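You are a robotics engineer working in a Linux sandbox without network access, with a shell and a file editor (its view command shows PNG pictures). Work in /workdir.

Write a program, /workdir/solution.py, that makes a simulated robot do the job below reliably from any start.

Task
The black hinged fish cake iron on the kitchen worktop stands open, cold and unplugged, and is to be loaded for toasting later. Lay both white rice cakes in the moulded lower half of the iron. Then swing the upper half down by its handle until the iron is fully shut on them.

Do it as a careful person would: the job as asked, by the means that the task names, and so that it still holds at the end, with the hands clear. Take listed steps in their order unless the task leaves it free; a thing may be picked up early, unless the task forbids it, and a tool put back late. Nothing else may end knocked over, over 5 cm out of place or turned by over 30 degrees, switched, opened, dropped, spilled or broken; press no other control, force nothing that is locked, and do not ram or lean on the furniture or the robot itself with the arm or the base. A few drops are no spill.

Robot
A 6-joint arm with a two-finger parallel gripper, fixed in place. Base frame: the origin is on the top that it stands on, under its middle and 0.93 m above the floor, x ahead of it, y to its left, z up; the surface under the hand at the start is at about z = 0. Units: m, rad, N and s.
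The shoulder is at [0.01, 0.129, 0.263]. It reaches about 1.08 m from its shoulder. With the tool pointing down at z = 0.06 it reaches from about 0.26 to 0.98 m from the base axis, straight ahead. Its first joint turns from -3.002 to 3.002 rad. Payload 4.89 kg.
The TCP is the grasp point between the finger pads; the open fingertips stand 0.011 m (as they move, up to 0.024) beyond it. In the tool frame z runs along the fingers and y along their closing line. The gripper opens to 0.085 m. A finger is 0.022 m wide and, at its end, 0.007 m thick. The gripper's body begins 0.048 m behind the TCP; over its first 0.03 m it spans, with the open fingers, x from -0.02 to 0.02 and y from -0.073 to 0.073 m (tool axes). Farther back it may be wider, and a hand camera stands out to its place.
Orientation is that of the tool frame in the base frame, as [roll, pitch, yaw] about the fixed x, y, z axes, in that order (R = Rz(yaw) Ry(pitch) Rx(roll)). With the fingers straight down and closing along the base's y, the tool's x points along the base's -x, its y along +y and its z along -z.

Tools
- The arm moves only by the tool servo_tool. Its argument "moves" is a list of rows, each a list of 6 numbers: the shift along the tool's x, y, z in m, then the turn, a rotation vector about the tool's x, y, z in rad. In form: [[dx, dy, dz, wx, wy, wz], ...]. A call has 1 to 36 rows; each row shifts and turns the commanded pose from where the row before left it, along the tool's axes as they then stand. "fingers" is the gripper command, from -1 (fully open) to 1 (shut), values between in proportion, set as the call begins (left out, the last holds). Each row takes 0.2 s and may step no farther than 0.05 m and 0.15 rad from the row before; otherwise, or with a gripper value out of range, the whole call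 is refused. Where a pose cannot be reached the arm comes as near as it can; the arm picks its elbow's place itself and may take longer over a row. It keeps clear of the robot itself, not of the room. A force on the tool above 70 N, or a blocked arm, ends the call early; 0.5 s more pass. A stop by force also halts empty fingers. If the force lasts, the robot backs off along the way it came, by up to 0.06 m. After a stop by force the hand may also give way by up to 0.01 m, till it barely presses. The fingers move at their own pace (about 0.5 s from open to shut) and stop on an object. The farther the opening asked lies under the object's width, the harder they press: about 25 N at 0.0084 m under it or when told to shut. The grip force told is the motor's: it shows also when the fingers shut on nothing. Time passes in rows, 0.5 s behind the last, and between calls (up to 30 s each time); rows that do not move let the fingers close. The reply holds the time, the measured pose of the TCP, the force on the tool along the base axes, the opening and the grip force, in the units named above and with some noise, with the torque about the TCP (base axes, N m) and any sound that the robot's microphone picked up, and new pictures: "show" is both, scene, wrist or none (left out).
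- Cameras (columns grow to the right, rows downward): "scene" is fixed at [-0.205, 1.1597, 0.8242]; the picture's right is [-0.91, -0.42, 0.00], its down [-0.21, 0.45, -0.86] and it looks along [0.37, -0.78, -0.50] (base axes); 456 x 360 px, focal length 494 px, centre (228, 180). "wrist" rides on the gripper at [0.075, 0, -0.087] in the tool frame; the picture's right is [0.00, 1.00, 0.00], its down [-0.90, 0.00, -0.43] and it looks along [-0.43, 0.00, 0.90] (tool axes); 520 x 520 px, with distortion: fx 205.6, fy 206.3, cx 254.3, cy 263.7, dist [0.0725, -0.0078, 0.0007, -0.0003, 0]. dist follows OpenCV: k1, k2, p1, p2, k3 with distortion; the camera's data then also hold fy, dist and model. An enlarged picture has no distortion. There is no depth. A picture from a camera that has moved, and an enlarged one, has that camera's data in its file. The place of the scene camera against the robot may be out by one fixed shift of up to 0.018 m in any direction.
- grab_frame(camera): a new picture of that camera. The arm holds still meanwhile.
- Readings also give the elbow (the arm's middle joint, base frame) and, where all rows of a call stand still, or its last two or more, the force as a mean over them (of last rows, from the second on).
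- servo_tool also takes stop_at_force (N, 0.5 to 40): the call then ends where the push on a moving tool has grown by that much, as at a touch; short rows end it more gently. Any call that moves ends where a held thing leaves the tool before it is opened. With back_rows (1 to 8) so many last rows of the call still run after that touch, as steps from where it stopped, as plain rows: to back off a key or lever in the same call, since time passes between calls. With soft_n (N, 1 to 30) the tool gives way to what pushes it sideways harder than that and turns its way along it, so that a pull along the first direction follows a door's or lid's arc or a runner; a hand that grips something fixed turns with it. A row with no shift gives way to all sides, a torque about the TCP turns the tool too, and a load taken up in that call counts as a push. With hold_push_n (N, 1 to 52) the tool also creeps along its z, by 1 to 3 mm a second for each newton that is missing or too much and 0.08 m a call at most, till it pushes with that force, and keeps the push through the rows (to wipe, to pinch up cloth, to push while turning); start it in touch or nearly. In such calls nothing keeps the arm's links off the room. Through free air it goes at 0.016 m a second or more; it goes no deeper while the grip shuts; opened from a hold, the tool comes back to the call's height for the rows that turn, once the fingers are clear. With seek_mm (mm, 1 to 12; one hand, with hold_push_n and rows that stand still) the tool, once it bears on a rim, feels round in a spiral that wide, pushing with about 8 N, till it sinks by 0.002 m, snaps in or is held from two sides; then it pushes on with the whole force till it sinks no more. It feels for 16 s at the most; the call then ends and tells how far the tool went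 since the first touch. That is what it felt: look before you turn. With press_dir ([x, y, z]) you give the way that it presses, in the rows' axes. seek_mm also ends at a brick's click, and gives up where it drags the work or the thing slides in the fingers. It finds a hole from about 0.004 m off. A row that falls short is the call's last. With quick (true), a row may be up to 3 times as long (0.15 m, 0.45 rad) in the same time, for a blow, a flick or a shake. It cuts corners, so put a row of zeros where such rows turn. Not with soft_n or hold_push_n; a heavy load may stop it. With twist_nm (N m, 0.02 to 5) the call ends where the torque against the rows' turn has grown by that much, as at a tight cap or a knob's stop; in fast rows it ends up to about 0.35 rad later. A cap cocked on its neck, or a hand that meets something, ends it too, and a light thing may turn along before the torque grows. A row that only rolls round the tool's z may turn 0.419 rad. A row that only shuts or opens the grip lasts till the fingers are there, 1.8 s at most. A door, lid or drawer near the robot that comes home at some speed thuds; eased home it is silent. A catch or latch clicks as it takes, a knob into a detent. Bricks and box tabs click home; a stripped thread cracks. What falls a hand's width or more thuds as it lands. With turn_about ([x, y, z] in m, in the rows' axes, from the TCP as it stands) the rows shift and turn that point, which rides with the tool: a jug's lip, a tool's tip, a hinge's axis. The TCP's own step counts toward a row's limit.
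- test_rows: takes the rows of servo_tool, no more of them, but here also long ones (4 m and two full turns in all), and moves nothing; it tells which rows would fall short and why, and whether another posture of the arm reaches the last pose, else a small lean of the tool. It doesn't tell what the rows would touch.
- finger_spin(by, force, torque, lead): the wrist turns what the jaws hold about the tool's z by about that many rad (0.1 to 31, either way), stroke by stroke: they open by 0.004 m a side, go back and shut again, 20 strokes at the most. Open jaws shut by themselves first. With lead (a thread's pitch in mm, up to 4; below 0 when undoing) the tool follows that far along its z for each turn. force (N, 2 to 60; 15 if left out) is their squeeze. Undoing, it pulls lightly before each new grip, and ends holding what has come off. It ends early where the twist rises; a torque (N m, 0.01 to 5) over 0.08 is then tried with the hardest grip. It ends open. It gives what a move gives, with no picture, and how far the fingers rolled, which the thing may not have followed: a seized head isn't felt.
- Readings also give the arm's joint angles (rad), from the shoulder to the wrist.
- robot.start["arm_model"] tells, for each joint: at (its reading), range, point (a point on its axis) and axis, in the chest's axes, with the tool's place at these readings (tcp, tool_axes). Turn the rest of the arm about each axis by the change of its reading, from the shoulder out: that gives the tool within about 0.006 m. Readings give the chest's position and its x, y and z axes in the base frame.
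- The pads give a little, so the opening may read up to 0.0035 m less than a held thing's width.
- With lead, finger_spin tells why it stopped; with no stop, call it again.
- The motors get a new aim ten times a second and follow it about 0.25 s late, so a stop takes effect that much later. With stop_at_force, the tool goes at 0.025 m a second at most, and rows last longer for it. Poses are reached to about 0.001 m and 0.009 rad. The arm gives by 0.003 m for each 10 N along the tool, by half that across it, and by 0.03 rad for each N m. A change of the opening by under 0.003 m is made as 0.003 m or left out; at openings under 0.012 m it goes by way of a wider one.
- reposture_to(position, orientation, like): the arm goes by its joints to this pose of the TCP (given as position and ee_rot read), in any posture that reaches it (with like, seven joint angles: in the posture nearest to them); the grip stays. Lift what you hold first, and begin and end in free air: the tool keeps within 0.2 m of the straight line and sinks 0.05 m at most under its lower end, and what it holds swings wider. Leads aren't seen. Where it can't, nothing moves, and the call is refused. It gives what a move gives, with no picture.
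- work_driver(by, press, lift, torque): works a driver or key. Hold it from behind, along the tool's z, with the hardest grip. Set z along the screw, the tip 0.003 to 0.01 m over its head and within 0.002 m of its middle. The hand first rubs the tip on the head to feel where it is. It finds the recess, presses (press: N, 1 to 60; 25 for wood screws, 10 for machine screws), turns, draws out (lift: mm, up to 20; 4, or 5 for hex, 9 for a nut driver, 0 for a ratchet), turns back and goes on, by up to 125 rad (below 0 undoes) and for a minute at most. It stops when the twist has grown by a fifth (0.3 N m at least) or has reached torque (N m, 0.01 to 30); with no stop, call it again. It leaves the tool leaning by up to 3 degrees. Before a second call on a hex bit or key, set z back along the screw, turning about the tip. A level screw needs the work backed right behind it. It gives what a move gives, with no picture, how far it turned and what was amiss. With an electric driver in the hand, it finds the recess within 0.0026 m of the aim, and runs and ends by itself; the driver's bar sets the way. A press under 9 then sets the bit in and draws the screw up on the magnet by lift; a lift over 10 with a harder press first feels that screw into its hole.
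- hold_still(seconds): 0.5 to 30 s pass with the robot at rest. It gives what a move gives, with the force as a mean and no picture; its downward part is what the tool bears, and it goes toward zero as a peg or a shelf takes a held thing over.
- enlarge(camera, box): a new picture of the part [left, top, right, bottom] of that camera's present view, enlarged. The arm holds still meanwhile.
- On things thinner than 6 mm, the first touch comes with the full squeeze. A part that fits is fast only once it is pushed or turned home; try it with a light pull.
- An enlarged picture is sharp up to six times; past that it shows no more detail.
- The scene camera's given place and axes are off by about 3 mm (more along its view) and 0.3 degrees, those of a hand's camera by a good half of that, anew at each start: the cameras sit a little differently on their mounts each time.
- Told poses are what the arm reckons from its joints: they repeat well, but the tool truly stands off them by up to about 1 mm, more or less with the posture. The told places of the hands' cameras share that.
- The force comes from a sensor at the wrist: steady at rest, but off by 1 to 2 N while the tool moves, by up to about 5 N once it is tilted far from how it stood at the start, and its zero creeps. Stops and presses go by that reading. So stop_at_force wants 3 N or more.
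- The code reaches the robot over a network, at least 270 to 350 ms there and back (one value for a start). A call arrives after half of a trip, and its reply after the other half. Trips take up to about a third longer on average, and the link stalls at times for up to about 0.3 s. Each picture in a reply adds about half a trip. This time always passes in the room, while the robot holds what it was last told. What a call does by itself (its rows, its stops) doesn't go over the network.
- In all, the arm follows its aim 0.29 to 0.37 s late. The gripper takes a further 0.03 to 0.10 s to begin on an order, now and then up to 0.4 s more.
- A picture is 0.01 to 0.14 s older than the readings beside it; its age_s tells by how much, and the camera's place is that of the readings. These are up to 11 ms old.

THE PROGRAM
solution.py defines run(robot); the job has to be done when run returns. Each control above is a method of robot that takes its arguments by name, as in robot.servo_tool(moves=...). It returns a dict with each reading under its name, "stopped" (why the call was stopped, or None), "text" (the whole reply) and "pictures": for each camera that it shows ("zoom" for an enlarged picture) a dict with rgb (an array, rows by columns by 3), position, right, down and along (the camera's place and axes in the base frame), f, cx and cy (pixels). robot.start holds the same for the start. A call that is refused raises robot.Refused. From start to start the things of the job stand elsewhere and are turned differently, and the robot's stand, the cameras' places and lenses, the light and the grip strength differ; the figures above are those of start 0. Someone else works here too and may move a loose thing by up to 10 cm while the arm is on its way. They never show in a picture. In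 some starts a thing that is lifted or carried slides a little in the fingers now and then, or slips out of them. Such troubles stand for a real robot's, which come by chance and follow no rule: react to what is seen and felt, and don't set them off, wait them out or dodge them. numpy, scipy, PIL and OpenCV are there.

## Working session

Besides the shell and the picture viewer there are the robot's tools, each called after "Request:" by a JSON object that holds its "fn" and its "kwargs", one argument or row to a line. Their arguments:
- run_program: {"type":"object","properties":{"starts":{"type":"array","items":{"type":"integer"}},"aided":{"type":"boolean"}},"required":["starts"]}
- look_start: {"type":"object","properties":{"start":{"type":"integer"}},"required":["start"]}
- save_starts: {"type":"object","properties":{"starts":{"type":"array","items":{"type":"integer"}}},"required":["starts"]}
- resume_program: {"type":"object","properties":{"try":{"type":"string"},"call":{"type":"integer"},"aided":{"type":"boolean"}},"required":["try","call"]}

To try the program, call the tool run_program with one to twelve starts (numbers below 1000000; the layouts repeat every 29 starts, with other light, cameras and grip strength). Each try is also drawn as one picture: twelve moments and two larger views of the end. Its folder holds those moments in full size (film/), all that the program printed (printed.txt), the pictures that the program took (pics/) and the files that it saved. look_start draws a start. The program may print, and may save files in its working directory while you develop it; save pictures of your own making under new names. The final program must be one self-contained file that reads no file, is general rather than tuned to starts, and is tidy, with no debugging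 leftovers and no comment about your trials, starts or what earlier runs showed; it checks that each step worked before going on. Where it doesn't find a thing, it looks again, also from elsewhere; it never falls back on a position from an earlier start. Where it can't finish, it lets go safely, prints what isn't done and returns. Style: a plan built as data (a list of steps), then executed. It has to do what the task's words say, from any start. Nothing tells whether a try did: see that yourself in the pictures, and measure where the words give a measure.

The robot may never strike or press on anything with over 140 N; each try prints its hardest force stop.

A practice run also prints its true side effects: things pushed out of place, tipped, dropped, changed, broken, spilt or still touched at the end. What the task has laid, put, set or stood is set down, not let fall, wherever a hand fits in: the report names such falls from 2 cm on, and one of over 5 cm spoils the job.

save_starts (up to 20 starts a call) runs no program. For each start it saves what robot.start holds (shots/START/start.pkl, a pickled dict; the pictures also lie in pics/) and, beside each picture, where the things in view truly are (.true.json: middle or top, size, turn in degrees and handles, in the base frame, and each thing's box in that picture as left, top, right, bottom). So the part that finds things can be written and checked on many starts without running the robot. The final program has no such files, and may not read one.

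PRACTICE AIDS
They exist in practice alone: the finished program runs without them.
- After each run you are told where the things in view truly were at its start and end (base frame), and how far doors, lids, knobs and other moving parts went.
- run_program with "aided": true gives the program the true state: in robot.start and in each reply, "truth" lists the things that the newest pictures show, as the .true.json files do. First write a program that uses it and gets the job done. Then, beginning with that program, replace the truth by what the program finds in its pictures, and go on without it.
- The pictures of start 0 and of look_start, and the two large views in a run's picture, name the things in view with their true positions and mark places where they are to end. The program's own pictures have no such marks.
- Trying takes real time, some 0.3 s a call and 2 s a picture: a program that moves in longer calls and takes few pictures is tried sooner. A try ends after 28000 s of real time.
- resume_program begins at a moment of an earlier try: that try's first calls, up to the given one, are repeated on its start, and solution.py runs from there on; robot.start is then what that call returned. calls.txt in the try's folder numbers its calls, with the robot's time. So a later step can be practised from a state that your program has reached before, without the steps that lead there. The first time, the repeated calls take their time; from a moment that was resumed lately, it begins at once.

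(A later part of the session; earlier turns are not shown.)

Request:
{"fn": "run_program", "kwargs": {
  "starts": [100,101,102,103,104,105,106,107,108,109]
}}

```text
start 100: the program ran to its end; ended at 124 s after 61 calls; force stops 0; side effects: none; picture: runs/026_start100/film.png
truly, at the start (base frame, m): rice cake middle [0.371, 0.433, 0.008], turned 37.0 degrees; fish cake iron top [0.247, 0.29, 0.038], turned -135.0 degrees; rice cake middle [0.318, 0.503, 0.008], turned 4.0 degrees; fish cake iron lid middle [0.333, 0.205, 0.168], turned to 100.0 degrees (shut 0.0, open 100.0); kettle lid middle [0.504, 0.306, 0.174], turned -135.0 degrees
truly, at the end (base frame, m): rice cake middle [0.273, 0.262, 0.046], turned 45.0 degrees; fish cake iron top [0.248, 0.289, 0.038], turned -135.0 degrees; rice cake middle [0.224, 0.311, 0.046], turned 45.0 degrees; fish cake iron lid middle [0.244, 0.293, 0.078], turned to -0.0 degrees (shut 0.0, open 100.0); fish cake iron bake button middle [0.13, 0.323, 0.042], slid to -0.0 (shut 0.0, open 0.003); fish cake iron middle [0.241, 0.297, 0.035], turned -135.0 degrees; fish cake iron cord middle [0.4, 0.215, 0.03]; kettle lid middle [0.504, 0.306, 0.174], turned -135.0 degrees; toaster oven door middle [0.364, 0.05, 0.123], turned to -0.0 degrees (shut 0.0, open 88.0); electric kettle middle [0.5, 0.302, 0.092], turned -135.0 degrees; fish cake iron plug middle [0.445, 0.177, 0.015], turned -135.0 degrees; kettle base middle [0.504, 0.306, 0.006], turned -135.0 degrees; kettle base cord middle [0.516, 0.418, 0.008]; electric kettle switch middle [0.556, 0.358, 0.029], turned to 0.1 degrees (shut 0.0, open 18.0); toaster oven heat dial middle [0.228, -0.074, 0.16], turned to 0.0 degrees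 (shut 0.0, open 210.0); toaster oven timer dial middle [0.228, -0.074, 0.08], turned to 0.0 degrees (shut 0.0, open 270.0)
truly, parts that move: fish cake iron lid turns from 0 (shut) to 100 (open) degrees: 100 at the start, -0 to 100 on the way, -0 at the end; fish cake iron bake button slides from 0 (shut) to 3 (open) mm: -0 at the start, -0 to -0 on the way, -0 at the end; toaster oven door turns from 0 (shut) to 88 (open) degrees: -0 at the start, -0 to -0 on the way, -0 at the end; electric kettle switch turns from 0 (shut) to 18 (open) degrees: 0.1 at the start, 0.1 to 0.1 on the way, 0.1 at the end; toaster oven heat dial turns from 0 (shut) to 210 (open) degrees: 0 at the start, 0 to 0 on the way, 0 at the end; toaster oven timer dial turns from 0 (shut) to 270 (open) degrees: 0 at the start, 0 to 0 on the way, 0 at the end; toaster oven crumb tray slides from 0 (shut) to 150 (open) mm: 0 at the start, 0 to 0 on the way, 0 at the end
done: find the iron and the rice cakes
done: lay the first rice cake in the mould
done: lay the second rice cake in the mould
done: swing the lid shut by its handle and take the hand clear

start 101: the program ran to its end; ended at 129 s after 63 calls; force stops 0; side effects: none; picture: runs/026_start101/film.png
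truly, at the start (base frame, m): rice cake middle [0.335, 0.421, 0.008], turned -175.0 degrees; fish cake iron top [0.247, 0.29, 0.038], turned -135.0 degrees; rice cake middle [0.375, 0.549, 0.008], turned -45.0 degrees; fish cake iron lid middle [0.333, 0.205, 0.168], turned to 100.0 degrees (shut 0.0, open 100.0); kettle lid middle [0.504, 0.306, 0.174], turned -135.0 degrees; toaster oven door middle [0.364, 0.05, 0.123], turned to -0.0 degrees (shut 0.0, open 88.0); fish cake iron cord middle [0.4, 0.215, 0.03]; fish cake iron middle [0.24, 0.297, 0.035], turned -135.0 degrees; electric kettle middle [0.5, 0.302, 0.092], turned -135.0 degrees; fish cake iron bake button middle [0.129, 0.323, 0.042], slid to -0.0 (shut 0.0, open 0.003); toaster oven heat dial middle [0.228, -0.074, 0.16], turned to 0.0 degrees (shut 0.0, open 210.0); kettle base middle [0.504, 0.306, 0.006], turned -135.0 degrees; left wall cupboard door middle [0.467, 0.171, 0.76], turned to 0.0 degrees (shut 0.0, open 92.0); electric kettle switch middle [0.556, 0.358, 0.029], turned to 0.1 degrees (shut 0.0, open 18.0); kettle base cord middle [0.516, 0.418, 0.008]
truly, at the end (base frame, m): rice cake middle [0.271, 0.266, 0.046], turned -135.0 degrees; fish cake iron top [0.247, 0.29, 0.038], turned -135.0 degrees; rice cake middle [0.217, 0.318, 0.046], turned -135.0 degrees; fish cake iron lid middle [0.243, 0.294, 0.078], turned to -0.0 degrees (shut 0.0, open 100.0); fish cake iron bake button middle [0.129, 0.323, 0.042], slid to -0.0 (shut 0.0, open 0.003); fish cake iron middle [0.24, 0.297, 0.035], turned -135.0 degrees; fish cake iron cord middle [0.4, 0.215, 0.03]; kettle lid middle [0.504, 0.306, 0.174], turned -135.0 degrees; toaster oven door middle [0.364, 0.05, 0.123],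 turned to -0.0 degrees (shut 0.0, open 88.0); electric kettle middle [0.5, 0.302, 0.092], turned -135.0 degrees; fish cake iron plug middle [0.445, 0.177, 0.015], turned -135.0 degrees; kettle base middle [0.504, 0.306, 0.006], turned -135.0 degrees; kettle base cord middle [0.516, 0.418, 0.008]; electric kettle switch middle [0.556, 0.358, 0.029], turned to 0.1 degrees (shut 0.0, open 18.0); toaster oven heat dial middle [0.228, -0.074, 0.16], turned to 0.0 degrees (shut 0.0, open 210.0); toaster oven timer dial middle [0.228, -0.074, 0.08], turned to 0.0 degrees (shut 0.0, open 270.0)
truly, parts that move: fish cake iron lid turns from 0 (shut) to 100 (open) degrees: 100 at the start, -0 to 100 on the way, -0 at the end; toaster oven door turns from 0 (shut) to 88 (open) degrees: -0 at the start, -0 to -0 on the way, -0 at the end; fish cake iron bake button slides from 0 (shut) to 3 (open) mm: -0 at the start, -0 to -0 on the way, -0 at the end; toaster oven heat dial turns from 0 (shut) to 210 (open) degrees: 0 at the start, 0 to 0 on the way, 0 at the end; left wall cupboard door turns from 0 (shut) to 92 (open) degrees: 0 at the start, 0 to 0 on the way, 0 at the end; electric kettle switch turns from 0 (shut) to 18 (open) degrees: 0.1 at the start, 0.1 to 0.1 on the way, 0.1 at the end; toaster oven timer dial turns from 0 (shut) to 270 (open) degrees: 0 at the start, 0 to 0 on the way, 0 at the end; toaster oven crumb tray slides from 0 (shut) to 150 (open) mm: 0 at the start, 0 to 0 on the way, 0 at the end
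done: find the iron and the rice cakes
done: lay the first rice cake in the mould
done: lay the second rice cake in the mould
done: swing the lid shut by its handle and take the hand clear

start 102: the program ran to its end; ended at 188 s after 97 calls; force stops 0; side effects: none; picture: runs/026_start102/film.png
truly, at the start (base frame, m): rice cake middle [0.367, 0.419, 0.008], turned -127.0 degrees; fish cake iron top [0.247, 0.29, 0.038], turned -135.0 degrees; rice cake middle [0.32, 0.481, 0.008], turned 72.0 degrees; fish cake iron lid middle [0.333, 0.205, 0.168], turned to 100.0 degrees (shut 0.0, open 100.0); kettle lid middle [0.504, 0.306, 0.174], turned -135.0 degrees; toaster oven door middle [0.364, 0.05, 0.123], turned to -0.0 degrees (shut 0.0, open 88.0); fish cake iron cord middle [0.4, 0.215, 0.03]; fish cake iron middle [0.24, 0.297, 0.035], turned -135.0 degrees; electric kettle middle [0.5, 0.302, 0.092], turned -135.0 degrees; fish cake iron bake button middle [0.129, 0.323, 0.042], slid to -0.0 (shut 0.0, open 0.003); toaster oven heat dial middle [0.228, -0.074, 0.16], turned to 0.0 degrees (shut 0.0, open 210.0); kettle base middle [0.504, 0.306, 0.006], turned -135.0 degrees; left wall cupboard door middle [0.467, 0.171, 0.76], turned to 0.0 degrees (shut 0.0, open 92.0); electric kettle switch middle [0.556, 0.358, 0.029], turned to 0.1 degrees (shut 0.0, open 18.0); kettle base cord middle [0.516, 0.418, 0.008]
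truly, at the end (base frame, m): rice cake middle [0.225, 0.314, 0.046], turned -135.0 degrees; fish cake iron top [0.247, 0.29, 0.038], turned -135.0 degrees; rice cake middle [0.272, 0.266, 0.046], turned 45.0 degrees; fish cake iron lid middle [0.244, 0.294, 0.078], turned to -0.0 degrees (shut 0.0, open 100.0); fish cake iron bake button middle [0.129, 0.323, 0.042], slid to -0.0 (shut 0.0, open 0.003); fish cake iron middle [0.24, 0.297, 0.035], turned -135.0 degrees; fish cake iron cord middle [0.4, 0.215, 0.03]; kettle lid middle [0.504, 0.306, 0.174], turned -135.0 degrees; toaster oven door middle [0.364, 0.05, 0.123], turned to -0.0 degrees (shut 0.0, open 88.0); electric kettle middle [0.5, 0.302, 0.092], turned -135.0 degrees; fish cake iron plug middle [0.445, 0.177, 0.015], turned -135.0 degrees; kettle base middle [0.504, 0.306, 0.006], turned -135.0 degrees; kettle base cord middle [0.516, 0.418, 0.008]; electric kettle switch middle [0.556, 0.358, 0.029], turned to 0.1 degrees (shut 0.0, open 18.0); toaster oven heat dial middle [0.228, -0.074, 0.16], turned to 0.0 degrees (shut 0.0, open 210.0); toaster oven timer dial middle [0.228, -0.074, 0.08], turned to 0.0 degrees (shut 0.0, open 270.0)
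truly, parts that move: fish cake iron lid turns from 0 (shut) to 100 (open) degrees: 100 at the start, -0 to 100 on the way, -0 at the end; toaster oven door turns from 0 (shut) to 88 (open) degrees: -0 at the start, -0 to -0 on the way, -0 at the end; fish cake iron bake button slides from 0 (shut) to 3 (open) mm: -0 at the start, -0 to -0 on the way, -0 at the end; toaster oven heat dial turns from 0 (shut) to 210 (open) degrees: 0 at the start, 0 to 0 on the way, 0 at the end; left wall cupboard door turns from 0 (shut) to 92 (open) degrees: 0 at the start, 0 to 0 on the way, 0 at the end; electric kettle switch turns from 0 (shut) to 18 (open) degrees: 0.1 at the start, 0.1 to 0.1 on the way, 0.1 at the end; toaster oven timer dial turns from 0 (shut) to 270 (open) degrees: 0 at the start, 0 to 0 on the way, 0 at the end; toaster oven crumb tray slides from 0 (shut) to 150 (open) mm: 0 at the start, 0 to 0 on the way, 0 at the end
done: find the iron and the rice cakes
done: lay the first rice cake in the mould
  trouble: the rice cake is no longer where it was seen
  trouble: the rice cake slipped out
done: lay the second rice cake in the mould
done: swing the lid shut by its handle and take the hand clear

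start 103: the program ran to its end; ended at 125 s after 63 calls; force stops 0; side effects: none; picture: runs/026_start103/film.png
truly, at the start (base frame, m): rice cake middle [0.317, 0.507, 0.008], turned -46.0 degrees; fish cake iron top [0.247, 0.29, 0.038], turned -135.0 degrees; rice cake middle [0.372, 0.549, 0.008], turned -125.0 degrees; fish cake iron lid middle [0.333, 0.205, 0.168], turned to 100.0 degrees (shut 0.0, open 100.0); left wall cupboard door middle [0.467, 0.171, 0.76], turned to 0.0 degrees (shut 0.0, open 92.0); kettle lid middle [0.504, 0.306, 0.174], turned -135.0 degrees
truly, at the end (base frame, m): rice cake middle [0.276, 0.263, 0.046], turned 45.0 degrees; fish cake iron top [0.247, 0.29, 0.038], turned -135.0 degrees; rice cake middle [0.224, 0.314, 0.046], turned -135.0 degrees; fish cake iron lid middle [0.244, 0.294, 0.078], turned to -0.0 degrees (shut 0.0, open 100.0); fish cake iron bake button middle [0.129, 0.323, 0.042], slid to -0.0 (shut 0.0, open 0.003); fish cake iron middle [0.24, 0.297, 0.035], turned -135.0 degrees; fish cake iron cord middle [0.4, 0.215, 0.03]; kettle lid middle [0.504, 0.306, 0.174], turned -135.0 degrees; toaster oven door middle [0.364, 0.05, 0.123], turned to -0.0 degrees (shut 0.0, open 88.0); electric kettle middle [0.5, 0.302, 0.092], turned -135.0 degrees; fish cake iron plug middle [0.445, 0.177, 0.015], turned -135.0 degrees; kettle base middle [0.504, 0.306, 0.006], turned -135.0 degrees; kettle base cord middle [0.516, 0.418, 0.008]; electric kettle switch middle [0.556, 0.358, 0.029], turned to 0.1 degrees (shut 0.0, open 18.0); toaster oven heat dial middle [0.228, -0.074, 0.16], turned to 0.0 degrees (shut 0.0, open 210.0); toaster oven timer dial middle [0.228, -0.074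, 0.08], turned to 0.0 degrees (shut 0.0, open 270.0)
truly, parts that move: fish cake iron lid turns from 0 (shut) to 100 (open) degrees: 100 at the start, -0 to 100 on the way, -0 at the end; left wall cupboard door turns from 0 (shut) to 92 (open) degrees: 0 at the start, 0 to 0 on the way, 0 at the end; fish cake iron bake button slides from 0 (shut) to 3 (open) mm: -0 at the start, -0 to -0 on the way, -0 at the end; toaster oven door turns from 0 (shut) to 88 (open) degrees: -0 at the start, -0 to -0 on the way, -0 at the end; electric kettle switch turns from 0 (shut) to 18 (open) degrees: 0.1 at the start, 0.1 to 0.1 on the way, 0.1 at the end; toaster oven heat dial turns from 0 (shut) to 210 (open) degrees: 0 at the start, 0 to 0 on the way, 0 at the end; toaster oven timer dial turns from 0 (shut) to 270 (open) degrees: 0 at the start, 0 to 0 on the way, 0 at the end; toaster oven crumb tray slides from 0 (shut) to 150 (open) mm: 0 at the start, 0 to 0 on the way, 0 at the end
done: find the iron and the rice cakes
done: lay the first rice cake in the mould
done: lay the second rice cake in the mould
done: swing the lid shut by its handle and take the hand clear

start 104: the program ran to its end; ended at 245 s after 114 calls; force stops 0; side effects: none; picture: runs/026_start104/film.png
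truly, at the start (base frame, m): rice cake middle [0.329, 0.409, 0.008], turned 127.0 degrees; fish cake iron top [0.247, 0.29, 0.038], turned -135.0 degrees; rice cake middle [0.381, 0.541, 0.008], turned 138.0 degrees; fish cake iron lid middle [0.333, 0.205, 0.168], turned to 100.0 degrees (shut 0.0, open 100.0); kettle lid middle [0.504, 0.306, 0.174], turned -135.0 degrees; toaster oven door middle [0.364, 0.05, 0.123], turned to -0.0 degrees (shut 0.0, open 88.0); fish cake iron cord middle [0.4, 0.215, 0.03]; fish cake iron middle [0.24, 0.297, 0.035], turned -135.0 degrees; electric kettle middle [0.5, 0.302, 0.092], turned -135.0 degrees; fish cake iron plug middle [0.445, 0.177, 0.015], turned -135.0 degrees; fish cake iron bake button middle [0.129, 0.323, 0.042], slid to -0.0 (shut 0.0, open 0.003); toaster oven heat dial middle [0.228, -0.074, 0.16], turned to 0.0 degrees (shut 0.0, open 210.0); kettle base middle [0.504, 0.306, 0.006], turned -135.0 degrees; left wall cupboard door middle [0.467, 0.171, 0.76], turned to 0.0 degrees (shut 0.0, open 92.0); electric kettle switch middle [0.556, 0.358, 0.029], turned to 0.1 degrees (shut 0.0, open 18.0); kettle base cord middle [0.516, 0.418, 0.008]
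truly, at the end (base frame, m): rice cake middle [0.222, 0.315, 0.046], turned -135.0 degrees; fish cake iron top [0.247, 0.29, 0.038], turned -135.0 degrees; fish cake iron lid middle [0.244, 0.294, 0.078], turned to -0.0 degrees (shut 0.0, open 100.0); fish cake iron bake button middle [0.129, 0.323, 0.042], slid to -0.0 (shut 0.0, open 0.003); fish cake iron middle [0.24, 0.297, 0.035], turned -135.0 degrees; fish cake iron cord middle [0.4, 0.215, 0.03]; kettle lid middle [0.504, 0.306, 0.174], turned -135.0 degrees; toaster oven door middle [0.364, 0.05, 0.123], turned to -0.0 degrees (shut 0.0, open 88.0); electric kettle middle [0.5, 0.302, 0.092], turned -135.0 degrees; fish cake iron plug middle [0.445, 0.177, 0.015], turned -135.0 degrees; kettle base middle [0.504, 0.306, 0.006], turned -135.0 degrees; kettle base cord middle [0.516, 0.418, 0.008]; electric kettle switch middle [0.556, 0.358, 0.029], turned to 0.1 degrees (shut 0.0, open 18.0); toaster oven heat dial middle [0.228, -0.074, 0.16], turned to 0.0 degrees (shut 0.0, open 210.0); toaster oven timer dial middle [0.228, -0.074, 0.08], turned to 0.0 degrees (shut 0.0, open 270.0)
truly, parts that move: fish cake iron lid turns from 0 (shut) to 100 (open) degrees: 100 at the start, -0 to 100 on the way, -0 at the end; toaster oven door turns from 0 (shut) to 88 (open) degrees: -0 at the start, -0 to -0 on the way, -0 at the end; fish cake iron bake button slides from 0 (shut) to 3 (open) mm: -0 at the start, -0 to -0 on the way, -0 at the end; toaster oven heat dial turns from 0 (shut) to 210 (open) degrees: 0 at the start, 0 to 0 on the way, 0 at the end; left wall cupboard door turns from 0 (shut) to 92 (open) degrees: 0 at the start, 0 to 0 on the way, 0 at the end; electric kettle switch turns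 from 0 (shut) to 18 (open) degrees: 0.1 at the start, 0.1 to 0.1 on the way, 0.1 at the end; toaster oven timer dial turns from 0 (shut) to 270 (open) degrees: 0 at the start, 0 to 0 on the way, 0 at the end; toaster oven crumb tray slides from 0 (shut) to 150 (open) mm: 0 at the start, 0 to 0 on the way, 0 at the end
done: find the iron and the rice cakes
  trouble: the rice cake is no longer where it was seen
done: lay the first rice cake in the mould
done: lay the second rice cake in the mould
done: swing the lid shut by its handle and take the hand clear

start 105: the program ran to its end; ended at 134 s after 67 calls; force stops 0; side effects: none; picture: runs/026_start105/film.png
truly, at the start (base frame, m): rice cake middle [0.325, 0.516, 0.008], turned -57.0 degrees; fish cake iron top [0.247, 0.29, 0.038], turned -135.0 degrees; rice cake middle [0.362, 0.427, 0.008], turned -137.0 degrees; fish cake iron lid middle [0.333, 0.205, 0.168], turned to 100.0 degrees (shut 0.0, open 100.0)
truly, at the end (base frame, m): rice cake middle [0.228, 0.307, 0.046], turned -135.0 degrees; fish cake iron top [0.248, 0.289, 0.038], turned -135.0 degrees; rice cake middle [0.274, 0.261, 0.046], turned -135.0 degrees; fish cake iron lid middle [0.244, 0.293, 0.078], turned to -0.0 degrees (shut 0.0, open 100.0); fish cake iron bake button middle [0.13, 0.322, 0.042], slid to -0.0 (shut 0.0, open 0.003); fish cake iron middle [0.241, 0.296, 0.035], turned -135.0 degrees; fish cake iron cord middle [0.4, 0.214, 0.03]; kettle lid middle [0.504, 0.306, 0.174], turned -135.0 degrees; toaster oven door middle [0.364, 0.05, 0.123], turned to -0.0 degrees (shut 0.0, open 88.0); electric kettle middle [0.5, 0.302, 0.092], turned -135.0 degrees; fish cake iron plug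 middle [0.445, 0.177, 0.015], turned -135.0 degrees; kettle base middle [0.504, 0.306, 0.006], turned -135.0 degrees; kettle base cord middle [0.516, 0.418, 0.008]; electric kettle switch middle [0.556, 0.358, 0.029], turned to 0.1 degrees (shut 0.0, open 18.0); toaster oven timer dial middle [0.228, -0.074, 0.08], turned to 0.0 degrees (shut 0.0, open 270.0); toaster oven crumb tray middle [0.427, -0.022, 0.023], slid to 0.0 (shut 0.0, open 0.15)
truly, parts that move: fish cake iron lid turns from 0 (shut) to 100 (open) degrees: 100 at the start, -0 to 100 on the way, -0 at the end; fish cake iron bake button slides from 0 (shut) to 3 (open) mm: -0 at the start, -0 to -0 on the way, -0 at the end; toaster oven door turns from 0 (shut) to 88 (open) degrees: -0 at the start, -0 to -0 on the way, -0 at the end; electric kettle switch turns from 0 (shut) to 18 (open) degrees: 0.1 at the start, 0.1 to 0.1 on the way, 0.1 at the end; toaster oven heat dial turns from 0 (shut) to 210 (open) degrees: 0 at the start, 0 to 0 on the way, 0 at the end; toaster oven timer dial turns from 0 (shut) to 270 (open) degrees: 0 at the start, 0 to 0 on the way, 0 at the end; toaster oven crumb tray slides from 0 (shut) to 150 (open) mm: 0 at the start, 0 to 0 on the way, 0 at the end
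done: find the iron and the rice cakes
done: lay the first rice cake in the mould
done: lay the second rice cake in the mould
done: swing the lid shut by its handle and take the hand clear

start 106: the program ran to its end; ended at 158 s after 75 calls; force stops 0; side effects: none; picture: runs/026_start106/film.png
truly, at the start (base frame, m): rice cake middle [0.305, 0.489, 0.008], turned 119.0 degrees; fish cake iron top [0.247, 0.29, 0.038], turned -135.0 degrees; rice cake middle [0.37, 0.405, 0.008], turned 176.0 degrees; fish cake iron lid middle [0.333, 0.205, 0.168], turned to 100.0 degrees (shut 0.0, open 100.0); kettle lid middle [0.504, 0.306, 0.174], turned -135.0 degrees; left wall cupboard door middle [0.467, 0.171, 0.76], turned to 0.0 degrees (shut 0.0, open 92.0); toaster oven door middle [0.364, 0.05, 0.123], turned to -0.0 degrees (shut 0.0, open 88.0); electric kettle middle [0.5, 0.302, 0.092], turned -135.0 degrees; fish cake iron middle [0.24, 0.297, 0.035], turned -135.0 degrees
truly, at the end (base frame, m): rice cake middle [0.224, 0.312, 0.046], turned 45.0 degrees; fish cake iron top [0.248, 0.29, 0.038], turned -135.0 degrees; rice cake middle [0.273, 0.265, 0.046], turned -135.0 degrees; fish cake iron lid middle [0.244, 0.294, 0.078], turned to -0.0 degrees (shut 0.0, open 100.0); fish cake iron bake button middle [0.129, 0.323, 0.042], slid to -0.0 (shut 0.0, open 0.003); fish cake iron middle [0.241, 0.297, 0.035], turned -135.0 degrees; fish cake iron cord middle [0.4, 0.215, 0.03]; kettle lid middle [0.504, 0.306, 0.174], turned -135.0 degrees; toaster oven door middle [0.364, 0.05, 0.123], turned to -0.0 degrees (shut 0.0, open 88.0); electric kettle middle [0.5, 0.302, 0.092], turned -135.0 degrees; fish cake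 iron plug middle [0.445, 0.177, 0.015], turned -135.0 degrees; kettle base middle [0.504, 0.306, 0.006], turned -135.0 degrees; kettle base cord middle [0.516, 0.418, 0.008]; electric kettle switch middle [0.556, 0.358, 0.029], turned to 0.1 degrees (shut 0.0, open 18.0); toaster oven heat dial middle [0.228, -0.074, 0.16], turned to 0.0 degrees (shut 0.0, open 210.0); toaster oven crumb tray middle [0.427, -0.022, 0.023], slid to 0.0 (shut 0.0, open 0.15)
truly, parts that move: fish cake iron lid turns from 0 (shut) to 100 (open) degrees: 100 at the start, -0 to 100 on the way, -0 at the end; left wall cupboard door turns from 0 (shut) to 92 (open) degrees: 0 at the start, 0 to 0 on the way, 0 at the end; toaster oven door turns from 0 (shut) to 88 (open) degrees: -0 at the start, -0 to -0 on the way, -0 at the end; fish cake iron bake button slides from 0 (shut) to 3 (open) mm: -0 at the start, -0 to -0 on the way, -0 at the end; electric kettle switch turns from 0 (shut) to 18 (open) degrees: 0.1 at the start, 0.1 to 0.1 on the way, 0.1 at the end; toaster oven heat dial turns from 0 (shut) to 210 (open) degrees: 0 at the start, 0 to 0 on the way, 0 at the end; toaster oven timer dial turns from 0 (shut) to 270 (open) degrees: 0 at the start, 0 to 0 on the way, 0 at the end; toaster oven crumb tray slides from 0 (shut) to 150 (open) mm: 0 at the start, 0 to 0 on the way, 0 at the end
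done: find the iron and the rice cakes
  trouble: the rice cake is no longer where it was seen
done: lay the first rice cake in the mould
done: lay the second rice cake in the mould
done: swing the lid shut by its handle and take the hand clear

start 107: the program ran to its end; ended at 181 s after 80 calls; force stops 0; side effects: none; picture: runs/026_start107/film.png
truly, at the start (base frame, m): rice cake middle [0.331, 0.409, 0.008], turned 111.0 degrees; fish cake iron top [0.247, 0.29, 0.038], turned -135.0 degrees; rice cake middle [0.373, 0.556, 0.008], turned -10.0 degrees; fish cake iron lid middle [0.333, 0.205, 0.168], turned to 100.0 degrees (shut 0.0, open 100.0)
truly, at the end (base frame, m): rice cake middle [0.223, 0.313, 0.046], turned 45.0 degrees; fish cake iron top [0.247, 0.29, 0.038], turned -135.0 degrees; fish cake iron lid middle [0.243, 0.294, 0.078], turned to -0.0 degrees (shut 0.0, open 100.0); fish cake iron bake button middle [0.129, 0.322, 0.042], slid to -0.0 (shut 0.0, open 0.003); fish cake iron middle [0.24, 0.297, 0.035], turned -135.0 degrees; fish cake iron cord middle [0.4, 0.215, 0.03]; kettle lid middle [0.504, 0.306, 0.174], turned -135.0 degrees; toaster oven door middle [0.364, 0.05, 0.123], turned to -0.0 degrees (shut 0.0, open 88.0); electric kettle middle [0.5, 0.302, 0.092], turned -135.0 degrees; fish cake iron plug middle [0.445, 0.177, 0.015], turned -135.0 degrees; kettle base middle [0.504, 0.306, 0.006], turned -135.0 degrees; kettle base cord middle [0.516, 0.418, 0.008]; electric kettle switch middle [0.556, 0.358, 0.029], turned to 0.1 degrees (shut 0.0, open 18.0); toaster oven heat dial middle [0.228, -0.074, 0.16], turned to 0.0 degrees (shut 0.0, open 210.0); toaster oven timer dial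 middle [0.228, -0.074, 0.08], turned to 0.0 degrees (shut 0.0, open 270.0); toaster oven crumb tray middle [0.427, -0.022, 0.023], slid to 0.0 (shut 0.0, open 0.15)
truly, parts that move: fish cake iron lid turns from 0 (shut) to 100 (open) degrees: 100 at the start, -0 to 100 on the way, -0 at the end; fish cake iron bake button slides from 0 (shut) to 3 (open) mm: -0 at the start, -0 to -0 on the way, -0 at the end; toaster oven door turns from 0 (shut) to 88 (open) degrees: -0 at the start, -0 to -0 on the way, -0 at the end; electric kettle switch turns from 0 (shut) to 18 (open) degrees: 0.1 at the start, 0.1 to 0.1 on the way, 0.1 at the end; toaster oven heat dial turns from 0 (shut) to 210 (open) degrees: 0 at the start, 0 to 0 on the way, 0 at the end; toaster oven timer dial turns from 0 (shut) to 270 (open) degrees: 0 at the start, 0 to 0 on the way, 0 at the end; toaster oven crumb tray slides from 0 (shut) to 150 (open) mm: 0 at the start, 0 to 0 on the way, 0 at the end
done: find the iron and the rice cakes
done: lay the first rice cake in the mould
done: lay the second rice cake in the mould
done: swing the lid shut by its handle and take the hand clear

start 108: the program ran to its end; ended at 170 s after 80 calls; force stops 0; side effects: none; picture: runs/026_start108/film.png
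truly, at the start (base frame, m): rice cake middle [0.348, 0.519, 0.008], turned 32.0 degrees; fish cake iron top [0.247, 0.29, 0.038], turned -135.0 degrees; rice cake middle [0.375, 0.383, 0.008], turned -80.0 degrees; fish cake iron lid middle [0.333, 0.205, 0.168], turned to 100.0 degrees (shut 0.0, open 100.0)
truly, at the end (base frame, m): rice cake middle [0.273, 0.265, 0.046], turned 45.0 degrees; fish cake iron top [0.247, 0.29, 0.038], turned -135.0 degrees; rice cake middle [0.224, 0.314, 0.046], turned -135.0 degrees; fish cake iron lid middle [0.244, 0.294, 0.078], turned to -0.0 degrees (shut 0.0, open 100.0); fish cake iron bake button middle [0.129, 0.323, 0.042], slid to -0.0 (shut 0.0, open 0.003); fish cake iron middle [0.24, 0.297, 0.035], turned -135.0 degrees; fish cake iron cord middle [0.4, 0.215, 0.03]; kettle lid middle [0.504, 0.306, 0.174], turned -135.0 degrees; toaster oven door middle [0.364, 0.05, 0.123], turned to -0.0 degrees (shut 0.0, open 88.0); electric kettle middle [0.5, 0.302, 0.092], turned -135.0 degrees; fish cake iron plug middle [0.445, 0.177, 0.015], turned -135.0 degrees; kettle base middle [0.504, 0.306, 0.006], turned -135.0 degrees; kettle base cord middle [0.516, 0.418, 0.008]; electric kettle switch middle [0.556, 0.358, 0.029], turned to 0.1 degrees (shut 0.0, open 18.0); toaster oven heat dial middle [0.228, -0.074, 0.16], turned to 0.0 degrees (shut 0.0, open 210.0); toaster oven timer dial middle [0.228, -0.074, 0.08], turned to 0.0 degrees (shut 0.0, open 270.0)
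truly, parts that move: fish cake iron lid turns from 0 (shut) to 100 (open) degrees: 100 at the start, -0 to 100 on the way, -0 at the end; fish cake iron bake button slides from 0 (shut) to 3 (open) mm: -0 at the start, -0 to -0 on the way, -0 at the end; toaster oven door turns from 0 (shut) to 88 (open) degrees: -0 at the start, -0 to -0 on the way, -0 at the end; electric kettle switch turns from 0 (shut) to 18 (open) degrees: 0.1 at the start, 0.1 to 0.1 on the way, 0.1 at the end; toaster oven heat dial turns from 0 (shut) to 210 (open) degrees: 0 at the start, 0 to 0 on the way, 0 at the end; toaster oven timer dial turns from 0 (shut) to 270 (open) degrees: 0 at the start, 0 to 0 on the way, 0 at the end; toaster oven crumb tray slides from 0 (shut) to 150 (open) mm: 0 at the start, 0 to 0 on the way, 0 at the end
done: find the iron and the rice cakes
done: lay the first rice cake in the mould
done: lay the second rice cake in the mould
done: swing the lid shut by its handle and take the hand clear

start 109: the program ran to its end; ended at 178 s after 83 calls; force stops 0; side effects: none; picture: runs/026_start109/film.png
truly, at the start (base frame, m): rice cake middle [0.366, 0.403, 0.008], turned -86.0 degrees; fish cake iron top [0.247, 0.29, 0.038], turned -135.0 degrees; rice cake middle [0.365, 0.555, 0.008], turned 39.0 degrees; fish cake iron lid middle [0.333, 0.205, 0.168], turned to 100.0 degrees (shut 0.0, open 100.0)
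truly, at the end (base frame, m): rice cake middle [0.223, 0.315, 0.046], turned -135.0 degrees; fish cake iron top [0.247, 0.29, 0.038], turned -135.0 degrees; fish cake iron lid middle [0.244, 0.294, 0.078], turned to -0.0 degrees (shut 0.0, open 100.0); fish cake iron bake button middle [0.129, 0.323, 0.042], slid to -0.0 (shut 0.0, open 0.003); fish cake iron middle [0.24, 0.297, 0.035], turned -135.0 degrees; fish cake iron cord middle [0.4, 0.215, 0.03]; kettle lid middle [0.504, 0.306, 0.174], turned -135.0 degrees; toaster oven door middle [0.364, 0.05, 0.123], turned to -0.0 degrees (shut 0.0, open 88.0); electric kettle middle [0.5, 0.302, 0.092], turned -135.0 degrees; fish cake iron plug middle [0.445, 0.177, 0.015], turned -135.0 degrees; kettle base middle [0.504, 0.306, 0.006], turned -135.0 degrees; kettle base cord middle [0.516, 0.418, 0.008]; electric kettle switch middle [0.556, 0.358, 0.029], turned to 0.1 degrees (shut 0.0, open 18.0); toaster oven heat dial middle [0.228, -0.074, 0.16], turned to 0.0 degrees (shut 0.0, open 210.0); toaster oven timer dial middle [0.228, -0.074, 0.08], turned to 0.0 degrees (shut 0.0, open 270.0); toaster oven crumb tray middle [0.427, -0.022, 0.023], slid to 0.0 (shut 0.0, open 0.15)
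truly, parts that move: fish cake iron lid turns from 0 (shut) to 100 (open) degrees: 100 at the start, -0 to 100 on the way, -0 at the end; fish cake iron bake button slides from 0 (shut) to 3 (open) mm: -0 at the start, -0 to -0 on the way, -0 at the end; toaster oven door turns from 0 (shut) to 88 (open) degrees: -0 at the start, -0 to -0 on the way, -0 at the end; electric kettle switch turns from 0 (shut) to 18 (open) degrees: 0.1 at the start, 0.1 to 0.1 on the way, 0.1 at the end; toaster oven heat dial turns from 0 (shut) to 210 (open) degrees: 0 at the start, 0 to 0 on the way, 0 at the end; toaster oven timer dial turns from 0 (shut) to 270 (open) degrees: 0 at the start, 0 to 0 on the way, 0 at the end; toaster oven crumb tray slides from 0 (shut) to 150 (open) mm: 0 at the start, 0 to 0 on the way, 0 at the end
done: find the iron and the rice cakes
done: lay the first rice cake in the mould
done: lay the second rice cake in the mould
done: swing the lid shut by its handle and take the hand clear
```

```bash
cd /workdir && md5sum solution.py && ls runs | tail -15 && ls runs/026_start104 runs/026_start104/pics runs/026_start104/film && cat runs/026_start104/printed.txt
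```

```text
e3ac7ab6ed6eb0fe4309d99960883551  solution.py
024_start58
024_start59
025_start53
025_start58
025_start59
026_start100
026_start101
026_start102
026_start103
026_start104
026_start105
026_start106
026_start107
026_start108
026_start109
runs/026_start104:
calls.txt
film
film.png
pics
printed.txt
solution.py

runs/026_start104/film:
00_0s.png
01_13s.png
02_28s.png
03_56s.png
04_73s.png
05_88s.png
06_109s.png
07_130s.png
08_155s.png
09_191s.png
10_219s.png
11_245s.png

runs/026_start104/pics:
000_scene.json
000_scene.png
000_wrist.json
000_wrist.png
001_wrist.json
001_wrist.png
002_scene.json
002_scene.png
003_zoom.json
003_zoom.png
005_zoom.json
005_zoom.png
008_wrist.json
008_wrist.png
012_wrist.json
012_wrist.png
017_wrist.json
017_wrist.png
024_wrist.json
024_wrist.png
028_wrist.json
028_wrist.png
033_wrist.json
033_wrist.png
041_wrist.json
041_wrist.png
049_wrist.json
049_wrist.png
052_wrist.json
052_wrist.png
059_wrist.json
059_wrist.png
067_wrist.json
067_wrist.png
075_wrist.json
075_wrist.png
078_wrist.json
078_wrist.png
084_wrist.json
084_wrist.png
091_wrist.json
091_wrist.png
100_wrist.json
100_wrist.png
103_wrist.json
103_wrist.png
108_wrist.json
108_wrist.png
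115_wrist.json
115_wrist.png
122_wrist.json
122_wrist.png
125_wrist.json
125_wrist.png
128_wrist.json
128_wrist.png
141_wrist.json
141_wrist.png
done: find the iron and the rice cakes
  trouble: the rice cake is no longer where it was seen
done: lay the first rice cake in the mould
done: lay the second rice cake in the mould
done: swing the lid shut by its handle and take the hand clear
```

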